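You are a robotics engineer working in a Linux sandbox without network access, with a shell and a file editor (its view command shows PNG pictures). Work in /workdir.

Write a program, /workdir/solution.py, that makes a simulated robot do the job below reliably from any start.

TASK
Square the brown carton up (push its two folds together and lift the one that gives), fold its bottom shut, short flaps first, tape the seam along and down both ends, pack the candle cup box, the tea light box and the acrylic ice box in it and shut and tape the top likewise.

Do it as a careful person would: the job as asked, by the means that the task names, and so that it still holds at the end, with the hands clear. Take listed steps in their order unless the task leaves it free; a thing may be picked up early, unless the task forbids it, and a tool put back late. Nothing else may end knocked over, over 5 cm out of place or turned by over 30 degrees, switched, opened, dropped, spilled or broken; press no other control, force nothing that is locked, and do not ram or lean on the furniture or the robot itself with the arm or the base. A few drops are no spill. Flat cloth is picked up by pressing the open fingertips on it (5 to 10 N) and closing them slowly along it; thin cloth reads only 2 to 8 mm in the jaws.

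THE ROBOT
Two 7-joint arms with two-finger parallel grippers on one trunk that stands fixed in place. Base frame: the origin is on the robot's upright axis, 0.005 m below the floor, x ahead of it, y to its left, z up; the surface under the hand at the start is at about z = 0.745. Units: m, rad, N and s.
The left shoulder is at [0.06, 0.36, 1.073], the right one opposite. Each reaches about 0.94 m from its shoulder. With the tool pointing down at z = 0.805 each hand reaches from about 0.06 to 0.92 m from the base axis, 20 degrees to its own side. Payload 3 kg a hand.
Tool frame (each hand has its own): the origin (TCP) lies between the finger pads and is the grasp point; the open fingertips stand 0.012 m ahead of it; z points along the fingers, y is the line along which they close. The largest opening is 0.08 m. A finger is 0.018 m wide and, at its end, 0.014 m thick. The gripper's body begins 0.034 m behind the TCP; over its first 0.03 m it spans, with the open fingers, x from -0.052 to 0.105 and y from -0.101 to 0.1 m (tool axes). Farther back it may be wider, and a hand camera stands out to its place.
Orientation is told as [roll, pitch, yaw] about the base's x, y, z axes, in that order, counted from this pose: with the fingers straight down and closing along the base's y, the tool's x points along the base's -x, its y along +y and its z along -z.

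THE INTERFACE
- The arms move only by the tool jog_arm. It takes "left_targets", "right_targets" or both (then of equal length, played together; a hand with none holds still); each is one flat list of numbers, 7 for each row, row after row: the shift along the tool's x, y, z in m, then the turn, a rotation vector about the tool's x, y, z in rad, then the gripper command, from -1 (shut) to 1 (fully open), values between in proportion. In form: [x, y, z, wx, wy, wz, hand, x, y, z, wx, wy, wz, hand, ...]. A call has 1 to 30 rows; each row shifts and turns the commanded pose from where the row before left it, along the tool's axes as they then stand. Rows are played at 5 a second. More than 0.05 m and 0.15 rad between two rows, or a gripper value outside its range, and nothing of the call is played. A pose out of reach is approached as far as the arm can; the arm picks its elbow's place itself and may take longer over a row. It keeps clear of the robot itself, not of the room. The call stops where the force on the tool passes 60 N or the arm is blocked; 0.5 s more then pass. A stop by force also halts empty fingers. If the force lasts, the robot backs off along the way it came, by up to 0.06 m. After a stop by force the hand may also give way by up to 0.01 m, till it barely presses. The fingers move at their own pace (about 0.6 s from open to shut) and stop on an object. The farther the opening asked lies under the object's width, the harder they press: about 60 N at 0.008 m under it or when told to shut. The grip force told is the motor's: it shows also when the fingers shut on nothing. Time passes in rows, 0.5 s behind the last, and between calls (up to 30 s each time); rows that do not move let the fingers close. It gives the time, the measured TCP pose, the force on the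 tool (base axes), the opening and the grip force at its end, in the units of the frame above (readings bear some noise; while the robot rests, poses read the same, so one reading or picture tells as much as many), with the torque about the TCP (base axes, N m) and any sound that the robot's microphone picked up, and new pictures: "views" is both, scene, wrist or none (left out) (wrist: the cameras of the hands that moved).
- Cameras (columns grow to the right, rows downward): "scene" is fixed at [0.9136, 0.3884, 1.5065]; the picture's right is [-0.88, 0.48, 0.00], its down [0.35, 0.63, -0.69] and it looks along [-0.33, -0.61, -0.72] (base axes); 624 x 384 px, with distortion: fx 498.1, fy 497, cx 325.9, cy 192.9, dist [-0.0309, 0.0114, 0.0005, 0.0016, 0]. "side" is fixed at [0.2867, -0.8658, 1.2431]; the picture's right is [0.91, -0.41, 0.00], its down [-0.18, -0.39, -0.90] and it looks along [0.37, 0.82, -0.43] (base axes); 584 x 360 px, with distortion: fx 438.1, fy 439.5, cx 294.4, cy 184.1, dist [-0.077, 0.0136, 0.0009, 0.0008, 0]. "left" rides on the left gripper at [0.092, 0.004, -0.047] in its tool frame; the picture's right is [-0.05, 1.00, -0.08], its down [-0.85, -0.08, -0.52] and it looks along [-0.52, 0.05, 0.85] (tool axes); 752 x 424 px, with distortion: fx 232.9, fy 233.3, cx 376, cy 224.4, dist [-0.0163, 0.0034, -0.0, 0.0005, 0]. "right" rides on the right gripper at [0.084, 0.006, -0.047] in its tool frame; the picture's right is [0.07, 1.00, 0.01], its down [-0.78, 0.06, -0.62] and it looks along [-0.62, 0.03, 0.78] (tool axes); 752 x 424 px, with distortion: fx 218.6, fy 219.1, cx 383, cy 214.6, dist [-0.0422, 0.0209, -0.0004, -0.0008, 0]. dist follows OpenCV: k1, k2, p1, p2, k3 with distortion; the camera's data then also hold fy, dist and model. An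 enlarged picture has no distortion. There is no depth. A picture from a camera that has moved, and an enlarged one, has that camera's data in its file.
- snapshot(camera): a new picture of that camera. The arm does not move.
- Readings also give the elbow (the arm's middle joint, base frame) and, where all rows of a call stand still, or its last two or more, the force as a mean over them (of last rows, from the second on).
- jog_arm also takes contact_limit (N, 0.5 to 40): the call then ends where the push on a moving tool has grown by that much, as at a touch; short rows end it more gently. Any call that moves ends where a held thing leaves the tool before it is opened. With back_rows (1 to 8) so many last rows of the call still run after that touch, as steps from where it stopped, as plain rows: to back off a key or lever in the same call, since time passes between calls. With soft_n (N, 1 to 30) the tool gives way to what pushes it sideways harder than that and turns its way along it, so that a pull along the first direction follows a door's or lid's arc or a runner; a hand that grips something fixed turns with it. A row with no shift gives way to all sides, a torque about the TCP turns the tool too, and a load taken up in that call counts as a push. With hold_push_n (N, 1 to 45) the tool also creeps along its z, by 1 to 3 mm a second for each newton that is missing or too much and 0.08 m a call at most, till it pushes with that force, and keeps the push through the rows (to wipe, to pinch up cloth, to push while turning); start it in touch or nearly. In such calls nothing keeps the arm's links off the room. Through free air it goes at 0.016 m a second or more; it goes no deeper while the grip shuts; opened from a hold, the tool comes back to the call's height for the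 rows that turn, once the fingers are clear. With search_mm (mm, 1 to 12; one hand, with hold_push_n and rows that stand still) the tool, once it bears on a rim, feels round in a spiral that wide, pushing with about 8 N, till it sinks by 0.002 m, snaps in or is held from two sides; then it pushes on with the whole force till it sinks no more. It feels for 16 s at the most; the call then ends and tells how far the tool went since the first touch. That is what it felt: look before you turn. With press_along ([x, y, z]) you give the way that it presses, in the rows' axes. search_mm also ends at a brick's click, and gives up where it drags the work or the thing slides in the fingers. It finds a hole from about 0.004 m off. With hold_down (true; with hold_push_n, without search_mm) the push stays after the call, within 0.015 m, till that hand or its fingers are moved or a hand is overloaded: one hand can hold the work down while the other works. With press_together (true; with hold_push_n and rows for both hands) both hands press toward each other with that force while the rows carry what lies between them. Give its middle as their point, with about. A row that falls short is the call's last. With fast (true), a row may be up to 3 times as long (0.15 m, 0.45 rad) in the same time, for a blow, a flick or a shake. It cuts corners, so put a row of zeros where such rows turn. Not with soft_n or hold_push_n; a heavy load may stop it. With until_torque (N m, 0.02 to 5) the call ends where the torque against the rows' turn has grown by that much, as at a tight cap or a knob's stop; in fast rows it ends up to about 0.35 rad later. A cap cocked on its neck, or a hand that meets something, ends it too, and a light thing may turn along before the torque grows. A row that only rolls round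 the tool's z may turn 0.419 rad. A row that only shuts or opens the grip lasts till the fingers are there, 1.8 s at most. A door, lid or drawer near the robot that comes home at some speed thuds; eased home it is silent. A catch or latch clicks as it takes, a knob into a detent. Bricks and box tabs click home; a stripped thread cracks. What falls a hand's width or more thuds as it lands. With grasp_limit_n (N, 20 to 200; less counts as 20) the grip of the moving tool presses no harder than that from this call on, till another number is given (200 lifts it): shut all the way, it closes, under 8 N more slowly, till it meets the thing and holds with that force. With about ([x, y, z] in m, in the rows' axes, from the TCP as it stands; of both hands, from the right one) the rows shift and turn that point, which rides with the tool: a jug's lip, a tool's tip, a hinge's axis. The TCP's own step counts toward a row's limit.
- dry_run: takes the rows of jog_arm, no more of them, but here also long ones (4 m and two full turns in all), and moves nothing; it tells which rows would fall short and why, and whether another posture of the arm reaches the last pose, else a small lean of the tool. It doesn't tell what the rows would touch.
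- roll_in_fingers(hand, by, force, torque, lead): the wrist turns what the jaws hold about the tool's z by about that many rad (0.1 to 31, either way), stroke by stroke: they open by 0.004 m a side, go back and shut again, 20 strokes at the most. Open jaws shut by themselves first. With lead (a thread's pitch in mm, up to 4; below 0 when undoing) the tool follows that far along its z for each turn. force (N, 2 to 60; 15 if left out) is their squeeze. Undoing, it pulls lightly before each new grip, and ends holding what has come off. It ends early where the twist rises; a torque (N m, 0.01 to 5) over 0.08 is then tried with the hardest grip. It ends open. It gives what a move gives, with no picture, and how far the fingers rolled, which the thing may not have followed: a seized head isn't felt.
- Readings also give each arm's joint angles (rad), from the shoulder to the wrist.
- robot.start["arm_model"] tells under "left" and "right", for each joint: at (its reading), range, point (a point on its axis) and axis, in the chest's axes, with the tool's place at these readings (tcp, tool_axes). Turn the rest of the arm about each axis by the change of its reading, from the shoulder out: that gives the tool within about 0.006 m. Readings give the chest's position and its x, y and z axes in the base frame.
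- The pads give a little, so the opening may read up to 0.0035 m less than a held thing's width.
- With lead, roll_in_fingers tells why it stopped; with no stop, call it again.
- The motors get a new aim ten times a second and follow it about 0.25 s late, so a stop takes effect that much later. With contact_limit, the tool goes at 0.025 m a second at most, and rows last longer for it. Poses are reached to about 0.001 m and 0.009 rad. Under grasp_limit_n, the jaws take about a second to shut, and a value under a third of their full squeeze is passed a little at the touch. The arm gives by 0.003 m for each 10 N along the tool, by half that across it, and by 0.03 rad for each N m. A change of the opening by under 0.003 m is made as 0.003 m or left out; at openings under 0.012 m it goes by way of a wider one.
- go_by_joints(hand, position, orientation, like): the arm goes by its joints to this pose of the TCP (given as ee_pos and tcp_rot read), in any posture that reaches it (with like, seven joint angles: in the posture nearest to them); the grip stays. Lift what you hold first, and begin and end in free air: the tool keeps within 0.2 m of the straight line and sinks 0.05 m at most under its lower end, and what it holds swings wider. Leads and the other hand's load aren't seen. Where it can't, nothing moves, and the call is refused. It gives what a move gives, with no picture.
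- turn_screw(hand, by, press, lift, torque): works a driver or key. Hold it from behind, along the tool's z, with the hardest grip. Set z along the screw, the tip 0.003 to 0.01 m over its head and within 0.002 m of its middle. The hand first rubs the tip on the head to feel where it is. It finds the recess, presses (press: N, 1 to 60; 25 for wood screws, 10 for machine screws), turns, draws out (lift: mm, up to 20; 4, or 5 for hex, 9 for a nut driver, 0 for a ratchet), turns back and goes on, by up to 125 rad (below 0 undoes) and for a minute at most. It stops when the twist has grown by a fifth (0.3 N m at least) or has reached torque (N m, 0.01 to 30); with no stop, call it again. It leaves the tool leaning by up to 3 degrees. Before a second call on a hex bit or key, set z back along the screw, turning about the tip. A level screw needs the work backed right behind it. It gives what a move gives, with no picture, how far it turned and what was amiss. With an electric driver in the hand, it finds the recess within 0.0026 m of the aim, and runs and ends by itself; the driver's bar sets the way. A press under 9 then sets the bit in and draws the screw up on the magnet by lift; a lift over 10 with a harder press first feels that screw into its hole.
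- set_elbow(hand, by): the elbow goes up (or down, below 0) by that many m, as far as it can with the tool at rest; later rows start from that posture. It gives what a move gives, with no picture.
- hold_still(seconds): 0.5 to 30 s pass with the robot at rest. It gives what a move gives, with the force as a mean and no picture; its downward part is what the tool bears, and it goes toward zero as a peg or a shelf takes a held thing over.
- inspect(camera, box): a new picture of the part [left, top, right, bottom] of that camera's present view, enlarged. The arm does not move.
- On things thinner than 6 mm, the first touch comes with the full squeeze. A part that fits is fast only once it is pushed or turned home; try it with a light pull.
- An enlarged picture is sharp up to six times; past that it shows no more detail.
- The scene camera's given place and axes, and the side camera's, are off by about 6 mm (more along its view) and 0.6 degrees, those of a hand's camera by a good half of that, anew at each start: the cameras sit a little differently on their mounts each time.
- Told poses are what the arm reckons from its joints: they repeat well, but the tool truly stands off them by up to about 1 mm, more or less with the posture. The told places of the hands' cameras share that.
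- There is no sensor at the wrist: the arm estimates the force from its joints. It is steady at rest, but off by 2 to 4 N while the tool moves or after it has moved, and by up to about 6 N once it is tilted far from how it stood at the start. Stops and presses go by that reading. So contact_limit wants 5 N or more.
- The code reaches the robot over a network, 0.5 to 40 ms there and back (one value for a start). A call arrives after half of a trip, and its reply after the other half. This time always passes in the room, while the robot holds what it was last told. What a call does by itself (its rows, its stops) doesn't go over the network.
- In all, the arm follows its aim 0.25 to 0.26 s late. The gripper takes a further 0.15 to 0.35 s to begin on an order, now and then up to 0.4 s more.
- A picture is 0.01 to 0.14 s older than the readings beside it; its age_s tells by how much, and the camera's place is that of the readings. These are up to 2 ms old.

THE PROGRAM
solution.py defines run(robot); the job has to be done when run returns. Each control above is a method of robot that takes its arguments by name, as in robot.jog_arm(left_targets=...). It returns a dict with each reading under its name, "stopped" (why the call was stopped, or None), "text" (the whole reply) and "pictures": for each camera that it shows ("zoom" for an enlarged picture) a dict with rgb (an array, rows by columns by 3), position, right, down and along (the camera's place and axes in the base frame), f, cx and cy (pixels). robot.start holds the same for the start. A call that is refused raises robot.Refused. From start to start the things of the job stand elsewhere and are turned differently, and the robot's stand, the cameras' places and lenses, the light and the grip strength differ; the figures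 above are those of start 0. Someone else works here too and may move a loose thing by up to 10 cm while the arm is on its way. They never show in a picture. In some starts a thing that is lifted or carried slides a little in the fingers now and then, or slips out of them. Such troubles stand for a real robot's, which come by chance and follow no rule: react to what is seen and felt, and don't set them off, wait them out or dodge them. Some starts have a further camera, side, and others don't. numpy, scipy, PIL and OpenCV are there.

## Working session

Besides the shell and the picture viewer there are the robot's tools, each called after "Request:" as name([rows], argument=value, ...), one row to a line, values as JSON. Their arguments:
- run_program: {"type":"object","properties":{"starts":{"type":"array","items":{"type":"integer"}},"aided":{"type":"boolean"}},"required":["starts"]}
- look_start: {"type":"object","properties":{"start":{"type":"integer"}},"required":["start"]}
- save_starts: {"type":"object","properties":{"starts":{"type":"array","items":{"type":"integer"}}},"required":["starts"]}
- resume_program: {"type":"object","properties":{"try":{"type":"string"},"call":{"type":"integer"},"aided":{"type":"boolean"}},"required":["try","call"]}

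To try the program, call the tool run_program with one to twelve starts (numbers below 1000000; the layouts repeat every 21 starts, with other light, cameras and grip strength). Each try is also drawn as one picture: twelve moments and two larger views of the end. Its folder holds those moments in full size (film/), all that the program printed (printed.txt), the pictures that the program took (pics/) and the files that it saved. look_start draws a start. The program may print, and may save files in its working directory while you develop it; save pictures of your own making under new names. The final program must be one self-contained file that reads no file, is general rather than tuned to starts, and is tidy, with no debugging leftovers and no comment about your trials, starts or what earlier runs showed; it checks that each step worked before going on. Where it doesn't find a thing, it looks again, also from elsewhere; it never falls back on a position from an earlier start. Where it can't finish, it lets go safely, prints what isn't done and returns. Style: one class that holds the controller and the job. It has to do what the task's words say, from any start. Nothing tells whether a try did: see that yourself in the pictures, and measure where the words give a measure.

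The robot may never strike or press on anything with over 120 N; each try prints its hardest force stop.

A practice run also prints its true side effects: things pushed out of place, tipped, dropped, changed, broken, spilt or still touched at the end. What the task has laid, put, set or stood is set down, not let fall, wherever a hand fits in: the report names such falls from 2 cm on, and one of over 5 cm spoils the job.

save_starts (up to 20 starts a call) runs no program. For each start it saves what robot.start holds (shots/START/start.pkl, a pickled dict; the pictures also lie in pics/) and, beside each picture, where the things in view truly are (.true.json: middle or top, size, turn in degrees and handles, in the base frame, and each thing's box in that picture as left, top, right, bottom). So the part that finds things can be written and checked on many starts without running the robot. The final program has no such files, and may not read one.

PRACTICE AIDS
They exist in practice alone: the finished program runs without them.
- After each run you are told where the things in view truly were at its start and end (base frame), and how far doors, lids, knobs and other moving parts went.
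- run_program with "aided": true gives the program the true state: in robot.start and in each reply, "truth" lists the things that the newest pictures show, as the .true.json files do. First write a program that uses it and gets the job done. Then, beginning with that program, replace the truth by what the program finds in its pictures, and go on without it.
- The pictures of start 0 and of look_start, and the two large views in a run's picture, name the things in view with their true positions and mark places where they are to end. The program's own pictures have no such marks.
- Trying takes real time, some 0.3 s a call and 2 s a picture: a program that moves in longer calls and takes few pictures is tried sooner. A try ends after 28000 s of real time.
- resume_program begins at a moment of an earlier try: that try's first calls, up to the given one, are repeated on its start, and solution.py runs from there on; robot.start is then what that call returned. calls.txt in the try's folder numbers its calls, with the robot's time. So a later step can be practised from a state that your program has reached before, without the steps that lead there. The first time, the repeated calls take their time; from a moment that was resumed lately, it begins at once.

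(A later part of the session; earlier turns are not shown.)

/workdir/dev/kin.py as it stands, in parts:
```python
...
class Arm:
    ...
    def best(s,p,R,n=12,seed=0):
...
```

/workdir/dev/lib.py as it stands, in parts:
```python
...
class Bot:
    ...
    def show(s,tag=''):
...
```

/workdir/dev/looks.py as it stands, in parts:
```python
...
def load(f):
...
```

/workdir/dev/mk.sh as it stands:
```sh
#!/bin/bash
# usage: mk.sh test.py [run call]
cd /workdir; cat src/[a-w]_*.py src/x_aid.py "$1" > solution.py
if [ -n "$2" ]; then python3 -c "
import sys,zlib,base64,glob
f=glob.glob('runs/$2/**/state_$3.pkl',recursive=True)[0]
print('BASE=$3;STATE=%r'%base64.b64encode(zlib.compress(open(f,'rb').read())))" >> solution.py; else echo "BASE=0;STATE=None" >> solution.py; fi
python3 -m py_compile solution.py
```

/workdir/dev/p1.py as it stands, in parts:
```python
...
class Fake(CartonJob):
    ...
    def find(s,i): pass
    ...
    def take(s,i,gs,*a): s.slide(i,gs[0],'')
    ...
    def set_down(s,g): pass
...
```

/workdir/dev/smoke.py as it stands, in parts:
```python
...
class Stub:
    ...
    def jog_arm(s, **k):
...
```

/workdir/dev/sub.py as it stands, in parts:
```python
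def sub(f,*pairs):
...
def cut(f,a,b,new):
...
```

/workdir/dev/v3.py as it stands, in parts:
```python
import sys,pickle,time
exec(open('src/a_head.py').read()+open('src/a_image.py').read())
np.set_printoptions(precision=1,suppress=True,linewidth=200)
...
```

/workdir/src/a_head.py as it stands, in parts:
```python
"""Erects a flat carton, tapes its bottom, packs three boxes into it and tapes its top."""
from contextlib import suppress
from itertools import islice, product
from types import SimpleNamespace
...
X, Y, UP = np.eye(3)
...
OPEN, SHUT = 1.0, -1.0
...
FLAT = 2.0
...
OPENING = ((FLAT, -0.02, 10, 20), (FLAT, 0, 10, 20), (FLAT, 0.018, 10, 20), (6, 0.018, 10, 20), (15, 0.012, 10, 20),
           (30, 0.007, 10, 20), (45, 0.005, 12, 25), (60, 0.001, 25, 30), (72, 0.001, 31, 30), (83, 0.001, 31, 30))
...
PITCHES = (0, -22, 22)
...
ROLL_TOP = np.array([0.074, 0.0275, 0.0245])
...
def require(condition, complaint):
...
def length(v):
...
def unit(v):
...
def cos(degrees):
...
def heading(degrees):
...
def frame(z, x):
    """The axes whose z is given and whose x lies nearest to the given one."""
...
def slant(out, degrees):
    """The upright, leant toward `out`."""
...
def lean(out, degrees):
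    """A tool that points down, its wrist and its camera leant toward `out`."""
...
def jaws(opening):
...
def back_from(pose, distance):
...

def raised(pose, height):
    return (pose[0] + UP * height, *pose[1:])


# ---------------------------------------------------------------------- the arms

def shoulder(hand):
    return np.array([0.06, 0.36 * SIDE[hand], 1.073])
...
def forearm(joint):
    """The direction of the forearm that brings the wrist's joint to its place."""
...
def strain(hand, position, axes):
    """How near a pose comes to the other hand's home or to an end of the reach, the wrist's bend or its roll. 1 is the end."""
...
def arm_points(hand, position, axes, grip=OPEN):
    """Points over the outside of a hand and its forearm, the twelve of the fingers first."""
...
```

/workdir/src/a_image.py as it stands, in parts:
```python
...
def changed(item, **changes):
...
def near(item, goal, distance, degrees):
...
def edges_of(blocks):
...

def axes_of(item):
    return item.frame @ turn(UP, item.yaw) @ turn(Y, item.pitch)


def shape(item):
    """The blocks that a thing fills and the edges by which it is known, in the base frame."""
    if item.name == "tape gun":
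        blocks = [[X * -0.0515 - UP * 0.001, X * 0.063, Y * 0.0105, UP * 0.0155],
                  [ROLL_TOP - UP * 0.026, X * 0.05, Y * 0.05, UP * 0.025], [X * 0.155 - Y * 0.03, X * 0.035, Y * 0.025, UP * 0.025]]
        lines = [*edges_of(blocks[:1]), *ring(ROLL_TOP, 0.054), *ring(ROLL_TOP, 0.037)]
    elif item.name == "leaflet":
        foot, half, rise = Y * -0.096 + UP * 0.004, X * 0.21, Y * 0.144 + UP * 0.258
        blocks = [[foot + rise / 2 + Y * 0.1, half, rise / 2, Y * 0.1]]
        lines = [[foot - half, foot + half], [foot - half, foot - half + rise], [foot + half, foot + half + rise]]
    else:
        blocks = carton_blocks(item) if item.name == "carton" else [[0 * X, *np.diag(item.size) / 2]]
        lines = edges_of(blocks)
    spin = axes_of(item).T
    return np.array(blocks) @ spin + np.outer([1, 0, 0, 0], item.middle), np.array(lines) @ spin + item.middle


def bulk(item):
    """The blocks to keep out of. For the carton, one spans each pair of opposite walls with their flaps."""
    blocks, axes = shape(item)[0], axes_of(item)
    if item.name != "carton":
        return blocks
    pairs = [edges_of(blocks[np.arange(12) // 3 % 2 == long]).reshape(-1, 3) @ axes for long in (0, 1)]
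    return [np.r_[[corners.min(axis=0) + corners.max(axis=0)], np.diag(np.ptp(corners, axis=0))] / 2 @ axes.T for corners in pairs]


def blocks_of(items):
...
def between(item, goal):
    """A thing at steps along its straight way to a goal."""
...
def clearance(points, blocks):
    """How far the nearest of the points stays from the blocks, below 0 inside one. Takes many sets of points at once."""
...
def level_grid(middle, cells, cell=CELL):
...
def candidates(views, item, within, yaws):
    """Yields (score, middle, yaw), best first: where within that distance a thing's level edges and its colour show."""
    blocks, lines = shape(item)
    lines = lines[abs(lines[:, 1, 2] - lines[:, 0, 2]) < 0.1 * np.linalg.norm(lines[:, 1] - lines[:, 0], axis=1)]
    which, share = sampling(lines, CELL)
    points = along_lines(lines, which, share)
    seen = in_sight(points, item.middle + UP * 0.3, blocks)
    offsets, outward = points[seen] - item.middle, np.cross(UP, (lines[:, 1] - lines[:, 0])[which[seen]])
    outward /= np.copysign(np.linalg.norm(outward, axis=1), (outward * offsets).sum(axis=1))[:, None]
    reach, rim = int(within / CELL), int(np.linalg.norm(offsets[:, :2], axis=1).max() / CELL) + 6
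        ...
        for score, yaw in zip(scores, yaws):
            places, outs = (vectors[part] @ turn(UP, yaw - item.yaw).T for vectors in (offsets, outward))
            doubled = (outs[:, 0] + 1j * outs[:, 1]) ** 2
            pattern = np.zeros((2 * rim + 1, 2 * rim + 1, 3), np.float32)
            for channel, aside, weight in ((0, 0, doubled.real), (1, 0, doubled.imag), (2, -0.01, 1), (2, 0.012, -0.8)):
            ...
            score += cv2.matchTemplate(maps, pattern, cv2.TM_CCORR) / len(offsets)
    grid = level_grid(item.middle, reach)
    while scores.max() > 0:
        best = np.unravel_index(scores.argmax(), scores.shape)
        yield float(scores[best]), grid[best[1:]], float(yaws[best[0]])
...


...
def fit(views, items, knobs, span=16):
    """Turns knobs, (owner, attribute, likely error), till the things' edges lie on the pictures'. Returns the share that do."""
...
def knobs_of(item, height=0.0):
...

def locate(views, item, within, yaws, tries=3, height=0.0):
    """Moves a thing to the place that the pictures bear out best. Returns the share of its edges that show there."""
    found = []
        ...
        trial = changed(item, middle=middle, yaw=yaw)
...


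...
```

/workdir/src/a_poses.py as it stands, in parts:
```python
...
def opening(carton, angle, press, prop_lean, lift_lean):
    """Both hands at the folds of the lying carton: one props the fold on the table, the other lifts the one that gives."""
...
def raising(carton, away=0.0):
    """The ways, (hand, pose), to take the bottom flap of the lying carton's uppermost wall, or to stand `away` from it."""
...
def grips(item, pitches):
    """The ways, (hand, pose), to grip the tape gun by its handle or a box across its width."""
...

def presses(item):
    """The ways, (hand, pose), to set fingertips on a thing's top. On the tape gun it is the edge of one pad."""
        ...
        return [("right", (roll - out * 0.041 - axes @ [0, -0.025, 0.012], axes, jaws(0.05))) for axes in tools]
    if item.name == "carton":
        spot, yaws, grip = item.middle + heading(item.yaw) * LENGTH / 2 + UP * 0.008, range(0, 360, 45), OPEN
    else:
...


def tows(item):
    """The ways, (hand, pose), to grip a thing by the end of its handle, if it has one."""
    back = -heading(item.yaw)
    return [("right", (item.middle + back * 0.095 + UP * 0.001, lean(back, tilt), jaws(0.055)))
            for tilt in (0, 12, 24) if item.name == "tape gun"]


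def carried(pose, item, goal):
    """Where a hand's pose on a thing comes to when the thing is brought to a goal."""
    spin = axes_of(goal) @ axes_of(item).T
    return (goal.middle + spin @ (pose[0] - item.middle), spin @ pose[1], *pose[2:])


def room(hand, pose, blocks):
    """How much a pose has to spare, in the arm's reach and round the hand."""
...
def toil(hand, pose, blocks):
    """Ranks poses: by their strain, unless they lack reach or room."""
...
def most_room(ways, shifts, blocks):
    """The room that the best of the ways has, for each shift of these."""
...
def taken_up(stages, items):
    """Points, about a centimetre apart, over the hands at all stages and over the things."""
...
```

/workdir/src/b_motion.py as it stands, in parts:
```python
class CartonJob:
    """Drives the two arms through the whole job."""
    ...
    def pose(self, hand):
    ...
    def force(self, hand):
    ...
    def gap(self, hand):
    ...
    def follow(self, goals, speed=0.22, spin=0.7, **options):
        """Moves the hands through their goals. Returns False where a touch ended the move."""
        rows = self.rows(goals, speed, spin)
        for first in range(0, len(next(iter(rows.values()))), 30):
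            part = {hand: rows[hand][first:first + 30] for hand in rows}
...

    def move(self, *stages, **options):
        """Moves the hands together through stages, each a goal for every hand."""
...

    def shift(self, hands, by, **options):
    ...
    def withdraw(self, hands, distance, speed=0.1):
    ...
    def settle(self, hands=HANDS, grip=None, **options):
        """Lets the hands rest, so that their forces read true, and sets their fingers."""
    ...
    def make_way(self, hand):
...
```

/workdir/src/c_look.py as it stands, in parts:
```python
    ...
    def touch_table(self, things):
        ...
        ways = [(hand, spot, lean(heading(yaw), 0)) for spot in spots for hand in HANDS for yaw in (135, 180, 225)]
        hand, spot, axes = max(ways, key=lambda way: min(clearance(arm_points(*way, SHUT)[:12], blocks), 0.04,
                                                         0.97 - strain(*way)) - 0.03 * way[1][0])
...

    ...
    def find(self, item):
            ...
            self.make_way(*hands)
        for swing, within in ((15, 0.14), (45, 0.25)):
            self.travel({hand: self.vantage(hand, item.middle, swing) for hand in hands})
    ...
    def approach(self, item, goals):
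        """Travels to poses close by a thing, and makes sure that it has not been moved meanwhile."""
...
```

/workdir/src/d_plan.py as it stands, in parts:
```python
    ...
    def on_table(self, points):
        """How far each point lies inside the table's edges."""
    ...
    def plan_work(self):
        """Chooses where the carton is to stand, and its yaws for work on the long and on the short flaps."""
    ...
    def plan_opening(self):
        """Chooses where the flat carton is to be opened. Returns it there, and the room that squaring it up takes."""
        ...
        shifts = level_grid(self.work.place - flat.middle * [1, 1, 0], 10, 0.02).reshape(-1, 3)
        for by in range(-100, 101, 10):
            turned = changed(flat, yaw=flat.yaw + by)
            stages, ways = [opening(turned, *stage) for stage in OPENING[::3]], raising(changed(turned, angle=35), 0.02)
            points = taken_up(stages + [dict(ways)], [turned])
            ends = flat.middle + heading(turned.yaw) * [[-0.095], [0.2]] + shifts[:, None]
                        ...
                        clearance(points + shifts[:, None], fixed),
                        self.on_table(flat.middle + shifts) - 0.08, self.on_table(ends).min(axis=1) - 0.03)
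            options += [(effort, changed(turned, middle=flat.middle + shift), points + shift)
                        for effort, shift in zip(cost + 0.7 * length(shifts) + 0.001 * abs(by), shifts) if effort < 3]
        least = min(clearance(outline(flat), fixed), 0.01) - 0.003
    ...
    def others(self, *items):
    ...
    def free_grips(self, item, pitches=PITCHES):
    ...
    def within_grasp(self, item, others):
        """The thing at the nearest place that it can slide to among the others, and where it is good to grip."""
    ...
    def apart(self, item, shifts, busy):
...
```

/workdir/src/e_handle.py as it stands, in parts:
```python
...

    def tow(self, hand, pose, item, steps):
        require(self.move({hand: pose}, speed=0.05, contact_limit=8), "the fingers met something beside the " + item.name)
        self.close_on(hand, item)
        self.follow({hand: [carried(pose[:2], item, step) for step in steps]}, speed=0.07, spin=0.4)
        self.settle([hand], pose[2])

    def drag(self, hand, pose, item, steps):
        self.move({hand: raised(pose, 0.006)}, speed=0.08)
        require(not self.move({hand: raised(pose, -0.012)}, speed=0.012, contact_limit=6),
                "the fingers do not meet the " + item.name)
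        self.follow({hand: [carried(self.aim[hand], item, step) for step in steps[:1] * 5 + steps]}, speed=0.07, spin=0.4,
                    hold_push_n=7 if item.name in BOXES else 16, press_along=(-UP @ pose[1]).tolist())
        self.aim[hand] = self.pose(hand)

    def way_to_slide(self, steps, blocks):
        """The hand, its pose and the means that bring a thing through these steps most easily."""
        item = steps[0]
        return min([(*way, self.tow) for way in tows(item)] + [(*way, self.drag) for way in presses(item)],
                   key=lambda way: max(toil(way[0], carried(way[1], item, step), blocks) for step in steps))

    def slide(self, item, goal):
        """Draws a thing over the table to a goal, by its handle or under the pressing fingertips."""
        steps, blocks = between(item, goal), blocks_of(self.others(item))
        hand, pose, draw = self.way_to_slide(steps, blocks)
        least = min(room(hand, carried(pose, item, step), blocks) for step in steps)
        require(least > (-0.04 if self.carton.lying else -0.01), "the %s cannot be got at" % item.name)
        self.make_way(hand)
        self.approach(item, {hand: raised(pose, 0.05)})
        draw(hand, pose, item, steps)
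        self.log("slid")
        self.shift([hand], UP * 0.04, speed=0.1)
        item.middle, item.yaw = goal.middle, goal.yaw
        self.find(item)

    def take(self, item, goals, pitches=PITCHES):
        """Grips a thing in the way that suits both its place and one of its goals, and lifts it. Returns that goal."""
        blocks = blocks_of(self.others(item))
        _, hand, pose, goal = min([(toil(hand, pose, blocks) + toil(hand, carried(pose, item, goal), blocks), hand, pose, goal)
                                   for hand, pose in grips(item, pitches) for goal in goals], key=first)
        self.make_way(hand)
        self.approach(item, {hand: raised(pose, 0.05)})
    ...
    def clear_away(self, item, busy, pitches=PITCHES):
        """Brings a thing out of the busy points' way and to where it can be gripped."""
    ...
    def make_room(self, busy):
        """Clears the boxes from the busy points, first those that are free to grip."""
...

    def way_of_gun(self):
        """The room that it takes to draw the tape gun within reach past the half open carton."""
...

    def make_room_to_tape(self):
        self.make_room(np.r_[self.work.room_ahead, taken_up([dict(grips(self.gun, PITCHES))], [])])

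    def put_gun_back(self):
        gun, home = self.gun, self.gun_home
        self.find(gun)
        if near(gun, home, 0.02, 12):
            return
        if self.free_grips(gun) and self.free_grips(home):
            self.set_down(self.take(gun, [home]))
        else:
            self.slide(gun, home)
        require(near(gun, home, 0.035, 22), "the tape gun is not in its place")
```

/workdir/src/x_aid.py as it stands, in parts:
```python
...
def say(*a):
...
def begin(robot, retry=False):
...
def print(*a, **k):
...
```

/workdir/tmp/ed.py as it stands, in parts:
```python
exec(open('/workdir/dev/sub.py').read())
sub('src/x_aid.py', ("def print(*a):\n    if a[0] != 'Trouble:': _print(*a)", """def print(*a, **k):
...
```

```bash
cd /workdir && grep -h "out of reach" runs/0[67]*/log.txt | cut -c1-260 | head -12; grep -rh "commanded pose" runs/*/log.txt runs/*/printed.txt | grep -i reach | head -3 | cut -c1-500; cat > tmp/g5.py <<'EOF'
exec(open('/workdir/dev/looks.py').read())
for n in (78, 121):
    fs = sorted(glob.glob('/workdir/runs/078_start7/look_*.pkl'), key=lambda f: abs(int(f[:-4].split('_')[-1]) - n))
    st = SimpleNamespace(**pickle.load(open(fs[0], 'rb'))['state']); c = st.carton
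    print(c.middle, c.yaw, st.work.flat.middle, st.work.flat.yaw, [(h, round(float(strain(h, *raised(p, -0.02)[:2])), 3)) for a in (0, 0.02, 0.04) for h, p in raising(c, a)])
EOF
python3 tmp/g5.py; sed -n 9,13p runs/078_start19/calls.txt; head -3 runs/078_start19/log.txt | cut -c1-300
```

```text
  [117] ['right hand out of reach, approached as far as the arm can: row 2 (row 2: joint 6 at its end (1 is at the shoulder); short by 0.016 m and 0.0 rad)'] [ 0.4  0.2 -0.2  2.7 -0.2 -0.6 -1.4]
TROUBLE require:57 < follow:725 < stand_up:1144 a pose was out of reach
  [127] ['right hand out of reach, approached as far as the arm can: row 2 (row 2: joint 6 at its end (1 is at the shoulder); short by 0.014 m and 0.0 rad)'] [ 0.3  0.2 -0.2  2.8 -0.2 -0.6 -1.5]
TROUBLE require:57 < follow:725 < stand_up:1144 a pose was out of reach
  [138] ['right hand out of reach, approached as far as the arm can: row 2 (row 2: joint 6 at its end (1 is at the shoulder); short by 0.016 m and 0.0 rad)'] [ 0.2  0.2 -0.   2.8 -0.2 -0.6 -1.5]
TROUBLE require:57 < follow:725 < stand_up:1144 a pose was out of reach
  [203] ['right hand out of reach, approached as far as the arm can: row 3 (row 3: joint 6 at its end (1 is at the shoulder); short by 0.011 m and 0.017 rad)'] [ 0.1  0.2  0.   2.7 -0.  -0.6 -1.6]
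TROUBLE require:57 < follow:725 < stand_up:1144 a pose was out of reach
  [213] ['right hand out of reach, approached as far as the arm can: row 3 (row 3: joint 6 at its end (1 is at the shoulder); short by 0.011 m and 0.017 rad)'] [ 0.1  0.2  0.   2.7 -0.  -0.6 -1.6]
TROUBLE require:57 < follow:725 < stand_up:1144 a pose was out of reach
  [223] ['right hand out of reach, approached as far as the arm can: row 3 (row 3: joint 6 at its end (1 is at the shoulder); short by 0.015 m and 0.0 rad)'] [ 0.1  0.2  0.   2.7 -0.  -0.6 -1.6]
TROUBLE require:57 < follow:725 < stand_up:1144 a pose was out of reach
[ 0.6479 -0.2483  0.7501] -66.81483594452821 [ 0.644  -0.248   0.7501] -66.56843350429365 [('left', 1.15), ('right', 0.94), ('left', 1.147), ('right', 0.944), ('left', 1.153), ('right', 0.946)]
[ 0.6482 -0.2269  0.7501] -78.96471411896408 [ 0.644  -0.248   0.7501] -66.56843350429365 [('left', 1.099), ('right', 1.044), ('left', 1.103), ('right', 1.055), ('left', 1.107), ('right', 1.065)]
9 20.1 s jog_arm
10 41.8 s jog_arm
11 44.3 s jog_arm
12 47.8 s jog_arm
13 60.3 s jog_arm
  [11] ['stopped in row 10 (right han']
== 12 step 1 survey t=48
12 work: [0.512 0.032 0.   ] {True: 5, False: -90} []
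```

```bash
cd /workdir && cat > dev/t_a.py <<'EOF'

def run(robot):
    j = begin(robot, True); j.snaps = False; r = j.robot; h = 'right'; j.grip[h] = jaws(0.014)
    say(j.pose(h), j.force(h), j.reading['right_joint angles'], j.table)
    p = j.pose(h)[0]
    j.move({h: (p - UP * 0.045,)}, speed=0.012, contact_limit=6); say(j.pose(h)[0], j.force(h), j.reading['stopped'])
    j.settle([h], views='both'); say(j.pose(h)[0], j.force(h))
    for k in range(5):
        j.shift([h], -UP * 0.0015, speed=0.012); j.settle([h]); say(j.pose(h)[0], j.force(h))
EOF
dev/mk.sh dev/t_a.py 078_start19 12
```

```text
(no output)
```

Request:
resume_program(try="078_start19", call=10)

```text
start 19: the program ran to its end; ended at 55 s after 12 calls; force stops 0; side effects: carton taper is still touched; picture: runs/081_start19/film.png
truly, at the start (base frame, m): brown carton middle [0.398, -0.128, 0.735], turned -89.0 degrees; candle cup box middle [0.542, 0.036, 0.754], turned 70.0 degrees; brown carton inside top [0.353, -0.129, 0.804], turned -89.0 degrees; tea light box middle [0.46, 0.14, 0.752], turned -47.0 degrees; acrylic ice box middle [0.694, 0.088, 0.753], turned -102.0 degrees; brown carton back top flap middle [0.486, -0.261, 0.743], turned to 0.0 degrees (shut 90.0, open 0.0); brown carton back wall middle [0.4, -0.263, 0.743], turned to 178.0 degrees (shut 90.0, open 0.0); brown carton back bottom flap middle [0.315, -0.265, 0.743], turned to 0.0 degrees (shut 90.0, open 0.0); brown carton front top flap middle [0.483, -0.127, 0.735], turned to 0.0 degrees (shut 90.0, open 0.0); brown carton left top flap middle [0.478, -0.099, 0.741], turned to 0.0 degrees (shut 90.0, open 0.0); brown carton left wall middle [0.397, -0.101, 0.741], turned to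 2.0 degrees (shut 90.0, open 0.0); red tape gun middle [0.479, -0.524, 0.762], turned -55.0 degrees; leaflet middle [0.794, -0.275, 0.866], turned -107.0 degrees; brown carton front bottom flap middle [0.313, -0.13, 0.735], turned to 0.0 degrees (shut 90.0, open 0.0); brown carton left bottom flap middle [0.316, -0.102, 0.741], turned to 0.0 degrees (shut 90.0, open 0.0)
truly, at the end (base frame, m): brown carton middle [0.398, -0.128, 0.735], turned -89.0 degrees; candle cup box middle [0.542, 0.036, 0.754], turned 70.0 degrees; brown carton inside top [0.353, -0.129, 0.804], turned -89.0 degrees; tea light box middle [0.46, 0.14, 0.752], turned -47.0 degrees; acrylic ice box middle [0.694, 0.088, 0.753], turned -102.0 degrees; red tape gun middle [0.479, -0.526, 0.762], turned -55.0 degrees; brown carton right top flap middle [0.482, -0.289, 0.737], turned to -0.0 degrees (shut 90.0, open 0.0); brown carton right wall middle [0.401, -0.291, 0.737], turned to 2.0 degrees (shut 90.0, open 0.0); brown carton back top flap middle [0.486, -0.261, 0.743], turned to 0.0 degrees (shut 90.0, open 0.0); brown carton back wall middle [0.4, -0.263, 0.743], turned to 178.0 degrees (shut 90.0, open 0.0); brown carton back bottom flap middle [0.315, -0.265, 0.743], turned to 0.0 degrees (shut 90.0, open 0.0); brown carton front top flap middle [0.483, -0.127, 0.735], turned to 0.0 degrees (shut 90.0, open 0.0); brown carton left top flap middle [0.478, -0.099, 0.741], turned to 0.0 degrees (shut 90.0, open 0.0); brown carton left wall middle [0.397, -0.101, 0.741], turned to 2.0 degrees (shut 90.0, open 0.0); brown carton front bottom flap middle [0.313, -0.13, 0.735], turned to 0.0 degrees (shut 90.0, open 0.0); brown carton left bottom flap middle [0.316, -0.102, 0.741], turned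 to 0.0 degrees (shut 90.0, open 0.0)
truly, parts that move: brown carton back top flap turns from 90 (shut) to 0 (open) degrees: 0 at the start, 0 to 0 on the way, 0 at the end; brown carton back wall turns from 90 (shut) to 0 (open) degrees: 178 at the start, 178 to 178 on the way, 178 at the end; brown carton back bottom flap turns from 90 (shut) to 0 (open) degrees: 0 at the start, 0 to 0 on the way, 0 at the end; brown carton front top flap turns from 90 (shut) to 0 (open) degrees: 0 at the start, 0 to 0 on the way, 0 at the end; brown carton left top flap turns from 90 (shut) to 0 (open) degrees: 0 at the start, 0 to 0 on the way, 0 at the end; brown carton left wall turns from 90 (shut) to 0 (open) degrees: 2 at the start, 2 to 2 on the way, 2 at the end; brown carton front bottom flap turns from 90 (shut) to 0 (open) degrees: 0 at the start, 0 to 0 on the way, 0 at the end; brown carton left bottom flap turns from 90 (shut) to 0 (open) degrees: 0 at the start, 0 to 0 on the way, 0 at the end
```

```bash
cd /workdir && cat runs/081*/log.txt | sed 's/array//g; s/  */ /g' | cut -c1-300; ls runs/081*/pics | grep png
```

```text
(([ 0.4653, -0.4278, 0.7677]), ([[-0.7095, -0.7047, 0.0021],
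 [-0.7047, 0.7095, -0.005 ],
 [ 0.002 , -0.005 , -1. ]])) [ 0.6 -1.2 -0.5] [-0.222, 0.347, 0.033, 2.648, -0.113, 0.145, -0.86] 0.7382
 [13] ['stopped in row 12 (right han']
[ 0.4607 -0.4205 0.7501] [ 1.4 -0.8 -2.2] stopped in row 12 (right hand): the force on the tool changed by as much as was asked; the commanded pose now lies on the row's line, as far along as the tool got
[ 0.4605 -0.4208 0.75 ] [ 1.3 -0.8 -1.9]
[ 0.4596 -0.4209 0.7492] [2.2 0.7 0.6]
[ 0.4597 -0.4208 0.7478] [ 1.3 -0.2 1.6]
[ 0.4598 -0.4207 0.7466] [1. 0.2 3.1]
[ 0.4605 -0.4205 0.7451] [1.3 1.1 4. ]
[ 0.4605 -0.4205 0.7451] [0.6 1.3 8.3]
017_right.png
017_scene.png
```

```bash
cd /workdir && cat dev/sub.py; cat dev/p1.py; cat > tmp/g6.py <<'EOF'
exec(open('/workdir/dev/looks.py').read())
for n in (98, 108, 118):
    views, st, truth = load('/workdir/runs/078_start6/look_%d.pkl' % n); g = st.gun
    for score, middle, yaw in islice(candidates(views, g, 0.14, g.yaw + np.arange(-90, 90, 3)), 3):
        t = changed(g, middle=middle, yaw=yaw); s = fit(views, [t], knobs_of(t)); print(n, '%.2f' % score, np.round(middle - g.middle, 3), round(yaw), '%.2f' % s, round(t.yaw))
    t = changed(g); s = locate(views, t, 0.25, g.yaw + np.arange(-90, 90, 3)); print('   wide', np.round(t.middle - g.middle, 3), round(t.yaw), '%.2f' % s)
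EOF
python3 tmp/g6.py
```

```text
def sub(f,*pairs):
    f='/workdir/'+f; s=open(f).read()
    if isinstance(pairs[0],str): pairs=[pairs]
    for a,b in pairs:
        assert a in s,(f,a); s=s.replace(a,b)
    open(f,'w').write(s)
def cut(f,a,b,new):
    f='/workdir/'+f; s=open(f).read(); i=s.index(a); k=s.index(b,i) if b else len(s)
    open(f,'w').write(s[:i]+new+s[k:])
import sys,pickle,time,glob
exec(''.join(open(f).read() for f in sorted(glob.glob('src/[a-w]_*.py'))))
np.set_printoptions(precision=2,suppress=True,linewidth=200)
S=pickle.load(open('data/scenes.pkl','rb'))
class Fake(CartonJob):
    def __init__(s,k):
        s.table,I,s.table_edges=pickle.loads(pickle.dumps(S[k%21])); s.boxes=I[:3]; s.carton,s.gun,s.leaflet=I[3:]; s.txt=''; [setattr(b,'size',BOXES[b.name]) for b in s.boxes]; s.table_edges.append(short_of_wall(s.leaflet,s.table_edges)); s.moves=[]; s.gone=[]
        if k>20:
            rng=np.random.default_rng(k); P=np.array([b.middle for b in s.boxes])
            while True:
                for b,p in zip(s.boxes,rng.permutation(P)): b.middle=np.r_[p[:2]+rng.uniform(-0.05,0.05,2),s.table+b.size[2]/2]; b.yaw=rng.uniform(0,180)
                if all(clearance(outline(b),blocks_of(s.others(b)))>0.018 and s.on_table(outline(b)).min()>0.03 for b in s.boxes): break
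    def log(s,tag,*a): pass
    def find(s,i): pass
    make_way=approach=tow=drag=shift=lambda s,*a,**k: None
    def slide(s,i,g,t='(slide)'):
        if t: CartonJob.slide(s,changed(i),g)
        s.txt+=' %s%s%s'%(i.name[:3],t,'(%.2f %.2f %.0f)'%(*g.middle[:2],g.yaw) if 1<len(sys.argv)<7 else ''); s.moves.append((changed(i),g)); i.middle,i.yaw=g.middle,g.yaw
    def take(s,i,gs,*a): s.slide(i,gs[0],'')
    squared=False
    def bring_carton(s,p):
        if length((p-s.carton.middle)[:2])>0.012: s.slide(s.carton,changed(s.carton,middle=np.r_[p[:2],s.carton.middle[2]]),'')
    def set_down(s,g): pass
def one(k):
    j=Fake(k); t=time.time(); flat0=changed(j.carton); j.gun_home=changed(j.gun)
    try:
        j.make_room_to_open(); j.lay_out(); j.txt+=' |'; j.carton=changed(j.work.flat,angle=35.); j.fetch_gun(); j.squared=True; j.carton=j.standing(j.work.place,j.work.yaws[True],False,50.); j.txt+=' |'; j.make_room_to_tape(); j.clear_away(j.gun,j.work.whole_room); j.restore_carton(); j.txt+='' if j.free_grips(j.gun) else ' NOGUN'; j.work.room_ahead=np.zeros((0,3)); j.carton=j.standing(j.work.place,j.work.yaws[False],True,-55.); j.txt+=' |'; [(j.clear_away(b,np.zeros((0,3)),[12*('ice' not in b.name)]),j.boxes.pop(0),j.gone.append(b)) for b in j.boxes[:]]; j.carton=j.standing(j.work.place,j.work.yaws[True],True,90.); j.txt+=' |'; j.put_gun_back()
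    except RuntimeError as e: j.txt+=' !!%s'%e
    print(k,j.work.place[:2],list(j.work.yaws.values()),j.txt,'%.0fs'%(time.time()-t),flush=True)
    im=np.full((300,370,3),255,np.uint8); px=lambda P:(int((0.7-P[1])/0.004),int((1.3-P[0])/0.004))
    for n,o in j.table_edges: cv2.line(im,px(n*o+np.cross(UP,n)*2),px(n*o-np.cross(UP,n)*2),(255,0,0))
    def dr(i,c):
        for a,b in edges_of(shape(i)[0]): cv2.line(im,px(a),px(b),c)
    dr(flat0,(210,210,210))
    for a,b in j.moves: dr(a,(210,210,210)); cv2.line(im,px(a.middle),px(b.middle),(0,0,255))
    if hasattr(j.work,'flat'): dr(j.work.flat,(0,160,255))
    for i in j.others(flat0)+j.gone+[j.carton]: dr(i,(0,100,0))
    for p in j.work.whole_room[j.work.whole_room[:,2]<j.table+0.07]: cv2.circle(im,px(p),0,(255,0,255))
    cv2.putText(im,str(k),(4,16),0,0.6,(0,0,255),2); return im
if __name__=='__main__':
    from multiprocessing import Pool
    ims=Pool(2).map(one,[int(a) for a in sys.argv[1:]] or range(21),1)
    while len(ims)%6 and len(ims)>6: ims.append(ims[0]*0)
    cv2.imwrite('tmp/a.png',np.vstack([np.hstack(ims[i:i+6]) for i in range(0,len(ims),6)]))
98 0.58 [0.138 0.09  0.   ] 94 0.65 91
98 0.40 [0.051 0.102 0.   ] 28 0.54 28
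98 0.20 [ 0.138 -0.018  0.   ] 85 0.38 78
   wide [0.157 0.104 0.   ] 112 0.81
108 0.57 [0.126 0.135 0.   ] 130 0.69 130
108 0.43 [0.063 0.093 0.   ] 76 0.63 77
108 0.38 [-0.018  0.138  0.   ] 4 0.53 4
   wide [0.134 0.159 0.   ] 149 0.85
118 0.52 [0.09  0.138 0.   ] 118 0.74 119
118 0.40 [0.015 0.114 0.   ] 58 0.56 58
118 0.18 [-0.102 -0.132  0.   ] 130 0.22 131
   wide [0.106 0.216 0.   ] 178 0.85
```

```bash
cd /workdir && cat > tmp/e.py <<'EOF'
exec(open('/workdir/dev/sub.py').read())
sub('src/c_look.py', ("clearance(arm_points(*way, SHUT)[:12], blocks), 0.04,", "clearance(arm_points(*way, SHUT), blocks), 0.03,"),
    ("((15, 0.14), (45, 0.25))", "((15, 0.22), (45, 0.3))"))
sub('src/a_image.py', ('''        lines = edges_of(blocks)
    spin''', '''        lines = edges_of(blocks)
        if item.name == "carton" and min(item.folds) >= 90:
            lines = edges_of([enclosing(lines)])
    spin'''),
 ('''def axes_of(item):''', '''def enclosing(lines):
    """The least block, square to the axes, that holds the lines."""
    low, high = lines.min(axis=(0, 1)), lines.max(axis=(0, 1))
    return np.r_[[low + high], np.diag(high - low)] / 2


def axes_of(item):'''),
 ('''    pairs = [edges_of(blocks[np.arange(12) // 3 % 2 == long]).reshape(-1, 3) @ axes for long in (0, 1)]
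    return [np.r_[[corners.min(axis=0) + corners.max(axis=0)], np.diag(np.ptp(corners, axis=0))] / 2 @ axes.T for corners in pairs]
''', '''    return [enclosing(edges_of(blocks[np.arange(12) // 3 % 2 == long]) @ axes) @ axes.T for long in (0, 1)]
'''),
 ('''    grid = level_grid(item.middle, reach)
    while''', '''    grid = level_grid(item.middle, reach)
    yield float(scores[abs(yaws - item.yaw).argmin(), reach, reach]), item.middle, item.yaw
    while'''),
 ('''"""Yields (score, middle, yaw), best first: where within that distance a thing's level edges and its colour show."""''',
  '''"""Yields (score, middle, yaw): a thing's own place, then where within that distance its level edges and colour show best."""'''),
 ("def locate(views, item, within, yaws, tries=3,", "def locate(views, item, within, yaws, tries=4,"))
sub('src/a_head.py', ("from contextlib import suppress\n", "import re\nfrom contextlib import suppress\n"))
cut('src/b_motion.py', "        for first in range(0, len(next(iter(rows.values()))), 30):", "    def move(", '''        while all(rows.values()):
            targets = {hand + "_targets": self.targets(hand, rows[hand][:30]) for hand in rows}
            self.reading = self.robot.jog_arm(**targets, **options)
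            stopped, short = self.reading["stopped"], re.search(r"out of reach.*?row (\\d+)", self.reading["text"])
            played = int(short[1]) if short else 30
            wanted, rows = {hand: rows[hand][:played][-1] for hand in rows}, {hand: rows[hand][played:] for hand in rows}
            for hand, row in wanted.items():
                self.aim[hand], self.grip[hand] = self.pose(hand) if stopped or short else row[:2], row[2]
            if stopped and "contact_limit" in options:
                return False
            require(not stopped, stopped)
            if short:
                require(all(alike(row, self.aim[hand]) for hand, row in wanted.items()), "a pose was out of reach")
                rows = self.rows(rows, 0.22, 0.7)
        return True

''')
sub('src/a_head.py', '''def raised(pose, height):
    return (pose[0] + UP * height, *pose[1:])
''', '''def raised(pose, height):
    return (pose[0] + UP * height, *pose[1:])


def alike(pose, other):
    return length(pose[0] - other[0]) < 0.02 and Rotation.from_matrix(pose[1].T @ other[1]).magnitude() < 0.15
''')
cut('src/a_poses.py', "def presses(item):", '''    if item.name == "carton":
        spot, yaws''', '''def on_roll(gun, short, tilt, gap):
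    """The way to set the edge of the right hand's far pad on the gun's roll, so far short of its middle."""
    roll = gun.middle + axes_of(gun) @ ROLL_TOP
    out = unit((roll - shoulder("right")) * [1, 1, 0])
    axes = frame(-slant(out, -tilt), np.cross(out, UP))
    return "right", (roll - out * short - axes @ [0, -gap / 2, 0.012], axes, jaws(gap))


def presses(item):
    """The ways, (hand, pose), to set fingertips on a thing's top. On the tape gun they reach as far as they can."""
    if item.name == "tape gun":
        ways = [on_roll(item, short, tilt, 0.05) for short in (0.022, 0.028, 0.034, 0.04) for tilt in (33, 38)]
        return [min(ways, key=lambda way: max(strain("right", *way[1][:2]), 0.992))]
''')
cut('src/a_poses.py', "def tows(item):", "def carried(", '''def tows(item):
    """The ways, (hand, pose), to grip the tape gun from afar: by its handle's end, or between its roll and the boss on its hub."""
    if item.name != "tape gun":
        return []
    back = -heading(item.yaw)
    ways = [("right", (item.middle + back * 0.095 + UP * 0.001, lean(back, tilt), jaws(0.055))) for tilt in (0, 12, 24, 32)]
    return ways + [on_roll(item, 0.0535 - 0.08 * cos(tilt), tilt, 0.08) for tilt in (14, 23)]


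''')
cut('src/e_handle.py', "    def tow(self", "    def take(self", '''    def tow(self, hand, pose, item, steps):
        self.move({hand: pose}, speed=0.05, contact_limit=8)
        require(length(self.pose(hand)[0] - pose[0]) < 0.004, "the fingers met something beside the " + item.name)
        self.follow({hand: [(None, None, jaws(0.068 / -pose[1][2, 2] - 0.002) if pose[2] == OPEN else SHUT)] * 6})
        self.log("towing", self.gap(hand), self.reading[hand + "_finger_force"], self.pose(hand)[0] - pose[0])
        self.follow({hand: [carried(pose[:2], item, step) for step in steps]}, speed=0.07, spin=0.4)
        self.settle([hand], pose[2])

    def drag(self, hand, pose, item, steps):
        self.move({hand: raised(pose, 0.006)}, speed=0.08)
        require(not self.move({hand: raised(pose, -0.012)}, speed=0.012, contact_limit=6),
                "the fingers do not meet the " + item.name)
        self.follow({hand: [carried(self.aim[hand], item, step) for step in steps[:1] * 5 + steps]}, speed=0.07, spin=0.4,
                    hold_push_n={"carton": 16, "tape gun": 11}.get(item.name, 7), press_along=(-UP @ pose[1]).tolist())
        self.aim[hand] = self.pose(hand)

    def way_to_slide(self, steps, blocks):
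        """The means, the hand and its pose that bring a thing along most easily, and the steps that they reach."""
        item, options = steps[0], []
        for draw, ways, bias in ((self.tow, tows(item), 0), (self.drag, presses(item), 12)):
            for hand, pose in ways:
                poses = [carried(pose, item, step) for step in steps]
                count = max(2, len([*takewhile(lambda there: strain(hand, *there[:2]) < 0.993, poses)]))
                effort = max(toil(hand, there, blocks) for there in poses[:count]) + 50 * (strain(hand, *pose[:2]) > 0.993)
                options.append((effort + bias + 2 * (len(steps) - count), draw, hand, pose, steps[:count]))
        return min(options, key=first)[1:]

    def slide(self, item, goal):
        """Draws a thing over the table toward a goal, in the fingers or under their pressing tips."""
        blocks = blocks_of(self.others(item))
        draw, hand, pose, steps = self.way_to_slide(between(item, goal), blocks)
        least = min(room(hand, carried(pose, item, step), blocks) for step in steps)
        require(least > (-0.04 if self.carton.lying else -0.01), "the %s cannot be got at" % item.name)
        self.make_way(hand)
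        self.approach(item, {hand: back_from(pose, 0.05)})
        draw(hand, pose, item, steps)
        self.log("slid", least)
        self.withdraw([hand], 0.04)
        item.middle, item.yaw = steps[-1].middle, steps[-1].yaw
        self.find(item)

''')
cut('src/e_handle.py', "    def way_of_gun(self", "    def make_room_to_tape", '''    def way_of_gun(self, *fixed):
        """The room that it takes to draw the tape gun within reach past these things."""
        gun = self.gun
        if most_room(grips(gun, PITCHES), 0, blocks_of([self.leaflet])) > 0.002:
            return taken_up([dict(grips(gun, PITCHES))], [])
        steps = between(gun, self.within_grasp(gun, fixed))
        _, hand, pose, _ = self.way_to_slide(steps, blocks_of(fixed))
        return taken_up([{hand: carried(pose, gun, step)} for step in steps], steps)

    def make_room_to_open(self):
        self.plan_work()
        self.work.flat, busy = self.plan_opening()
        self.make_room(np.r_[busy, self.way_of_gun(self.leaflet, changed(self.work.flat, angle=35.0))])
        if clearance(self.work.place[None] + UP * self.gun.middle[2], blocks_of([self.gun])) < 0.15:
            self.clear_away(self.gun, busy)

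    def fetch_gun(self):
        """Draws the tape gun within reach while the carton still lies low under the forearm."""
        if not self.free_grips(self.gun):
            self.clear_away(self.gun, taken_up([dict(raising(self.carton, 0.04))], []))
            self.find(self.carton)
        self.work.gun = self.gun

''')
cut('src/e_handle.py', "    def put_gun_back(self", None, '''    def put_gun_back(self):
        gun, home = self.gun, self.gun_home
        self.find(gun)
        for distance in (0.02, 0.03, 0.034, 0.037):
            if near(gun, home, distance, 500 * distance):
                return
            if self.free_grips(gun) and self.free_grips(home):
                self.set_down(self.take(gun, [home]))
                self.find(gun)
            else:
                self.slide(gun, home)
        raise RuntimeError("the tape gun is not in its place")

''')
sub('src/d_plan.py', ('''        for by in range(-100, 101, 10):
            turned = changed(flat, yaw=flat.yaw + by)
            stages, ways = [opening(turned, *stage) for stage in OPENING[::3]], raising(changed(turned, angle=35), 0.02)
''', '''        gun_way = self.way_of_gun(self.leaflet)
        for by in range(-100, 101, 10):
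            turned, ajar = (changed(flat, yaw=flat.yaw + by, angle=angle) for angle in (FLAT, 35))
            stages, ways = [opening(turned, *stage) for stage in OPENING[::3]], raising(ajar, 0.02)
'''), ('''self.on_table(ends).min(axis=1) - 0.03)
''', '''self.on_table(ends).min(axis=1) - 0.03)
            cost += 8 * (0.01 - self.apart(ajar, shifts, gun_way)).clip(0)
'''))
sub('dev/p1.py', ("    make_way=approach=tow=drag=shift=lambda s,*a,**k: None\n", """    make_way=approach=withdraw=lambda s,*a,**k: None
    def tow(s,h,p,i,st): s.how='%s%.0f'%('boss' if p[2]==1 else 'tow',np.degrees(np.arccos(-p[1][2,2])))
    def drag(s,h,p,i,st): s.how='drag'+('%.0f'%(1000*length((p[0]+p[1]@[0,-0.025,0.012]-i.middle-axes_of(i)@ROLL_TOP))) if i.name=='tape gun' else '')
    def log(s,tag,*a):
        if tag=='slid' and a[0]<0: s.how+=' !%.0f'%(1000*a[0])
"""), ("if t: CartonJob.slide(s,changed(i),g)", "if t: g0=g; g=changed(i); CartonJob.slide(s,g,g0); t='(%s %.0fcm)'%(s.how,100*length(g.middle-i.middle))"), ("    def log(s,tag,*a): pass\n", ""))
EOF
python3 tmp/e.py && OMP_NUM_THREADS=1 python3 dev/p1.py 2 4 5 6 7 8 9 10 12 15 20 19 | sort -n
```

```text
multiprocessing.pool.RemoteTraceback: 
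"""
Traceback (most recent call last):
  File "/workdir/dev/p1.py", line 30, in one
    j.make_room_to_open(); j.lay_out(); j.txt+=' |'; j.carton=changed(j.work.flat,angle=35.); j.fetch_gun(); j.squared=True; j.carton=j.standing(j.work.place,j.work.yaws[True],False,50.); j.txt+=' |'; j.make_room_to_tape(); j.clear_away(j.gun,j.work.whole_room); j.restore_carton(); j.txt+='' if j.free_grips(j.gun) else ' NOGUN'; j.work.room_ahead=np.zeros((0,3)); j.carton=j.standing(j.work.place,j.work.yaws[False],True,-55.); j.txt+=' |'; [(j.clear_away(b,np.zeros((0,3)),[12*('ice' not in b.name)]),j.boxes.pop(0),j.gone.append(b)) for b in j.boxes[:]]; j.carton=j.standing(j.work.place,j.work.yaws[True],True,90.); j.txt+=' |'; j.put_gun_back()
    ~~~~~~~~~~~~~~~~~~~^^
  File "<string>", line 1318, in make_room_to_open
  File "<string>", line 1081, in plan_opening
  File "<string>", line 1313, in way_of_gun
  File "<string>", line 1194, in way_to_slide
NameError: name 'takewhile' is not defined
"""

The above exception was the direct cause of the following exception:

Traceback (most recent call last):
  File "/workdir/dev/p1.py", line 45, in <module>
    ims=Pool(2).map(one,[int(a) for a in sys.argv[1:]] or range(21),1)
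NameError: name 'takewhile' is not defined
```

```bash
cd /workdir; sed -i 's/from itertools import islice, product$/from itertools import islice, product, takewhile/' src/a_head.py && head -6 src/a_head.py && grep -c "on_roll" src/a_poses.py && OMP_NUM_THREADS=1 python3 dev/p1.py 2 4 5 6 7 8 9 10 12 15 20 19 2>&1 | sort -n | cut -c1-250 | tail -14
```

```text
"""Erects a flat carton, tapes its bottom, packs three boxes into it and tapes its top."""
import re
from contextlib import suppress
from itertools import islice, product, takewhile
from types import SimpleNamespace

3
2 [ 0.61 -0.02] [0, -90]  can tea acr car(drag 11cm) | tap(tow32 11cm) | acr | car acr | tap(tow32 11cm) 21s
4 [ 0.58 -0.03] [0, -90]  can tea acr car(drag 10cm) | tap(tow32 11cm) | tea | | tap(tow32 11cm) 22s
5 [ 0.59 -0.02] [0, -80]  can tea acr car(drag 7cm) | tap(boss23 13cm) | | | tap(boss23 13cm) 21s
6 [ 0.56 -0.02] [0, -80]  can tea acr car(drag 6cm) | tap(boss23 12cm) | | | tap(boss23 12cm) 21s
7 [ 0.62 -0.13] [0, -90]  can tea acr car(drag 18cm) | tap(drag22 19cm) | | !!the tea light box cannot be got at 18s
8 [0.53 0.  ] [0, -80]  can tea acr car(drag 20cm) | tap(drag34 22cm) | acr | can can can can can can !!the candle cup box stays in the way 28s
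9 [ 0.56 -0.14] [10, -90]  can tea acr car(drag 21cm) | tap(drag22 18cm) | | | tap(boss23 16cm) 19s
10 [0.51 0.16] [10, -90]  can tea acr car(drag 12cm) | tap(drag40 17cm) | | acr | tap(tow32 14cm) 21s
12 [ 0.59 -0.03] [0, -90]  tea acr car(drag 11cm) | tap(boss23 14cm) | | car car | tap(boss23 14cm) 21s
15 [ 0.59 -0.06] [0, -90]  can tea car(drag 19cm) | tap(tow32 16cm) | can | tea car | tap(tow32 16cm) 20s
19 [0.51 0.03] [5, -90]  can tea car(drag 13cm) | | | car | 14s
20 [ 0.58 -0.03] [0, -90]  can tea acr car(drag 17cm) | tap(tow24 14cm) | | | tap(tow32 14cm) 24s
```

```bash
cd /workdir && python3 - <<'EOF'
exec(open('/workdir/dev/sub.py').read())
sub('src/e_handle.py', "effort + bias + 2 * (len(steps) - count), draw", "effort + bias + 5 * pose[1][2, 2] - 2 * count, draw")
EOF
OMP_NUM_THREADS=1 python3 dev/p1.py 7 8 2>&1 | cut -c1-420; python3 -c "
import cv2; i=cv2.imread('tmp/a.png'); cv2.imwrite('tmp/a.png',cv2.resize(i,None,fx=1.8,fy=1.8))"
```

```text
7 [ 0.62 -0.13] [0, -90]  can(0.84 0.10 165) tea(0.89 -0.19 181) acr(0.46 -0.10 101) car(drag 18cm)(0.68 -0.11 -97) | tap(drag22 19cm)(0.76 -0.56 62) | | !!the tea light box cannot be got at 19s
8 [0.53 0.  ] [0, -80]  can(0.80 0.35 125) tea(0.71 0.30 127) acr(0.61 0.23 202) car(drag 20cm)(0.59 -0.02 -74) | tap(drag34 22cm)(0.80 -0.40 85) | acr(0.78 -0.08 262) | can(0.65 0.23 125) can(0.65 0.23 125) can(0.65 0.23 125) can(0.65 0.23 125) can(0.65 0.23 125) can(0.65 0.23 125) !!the candle cup box stays in the way 28s
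```

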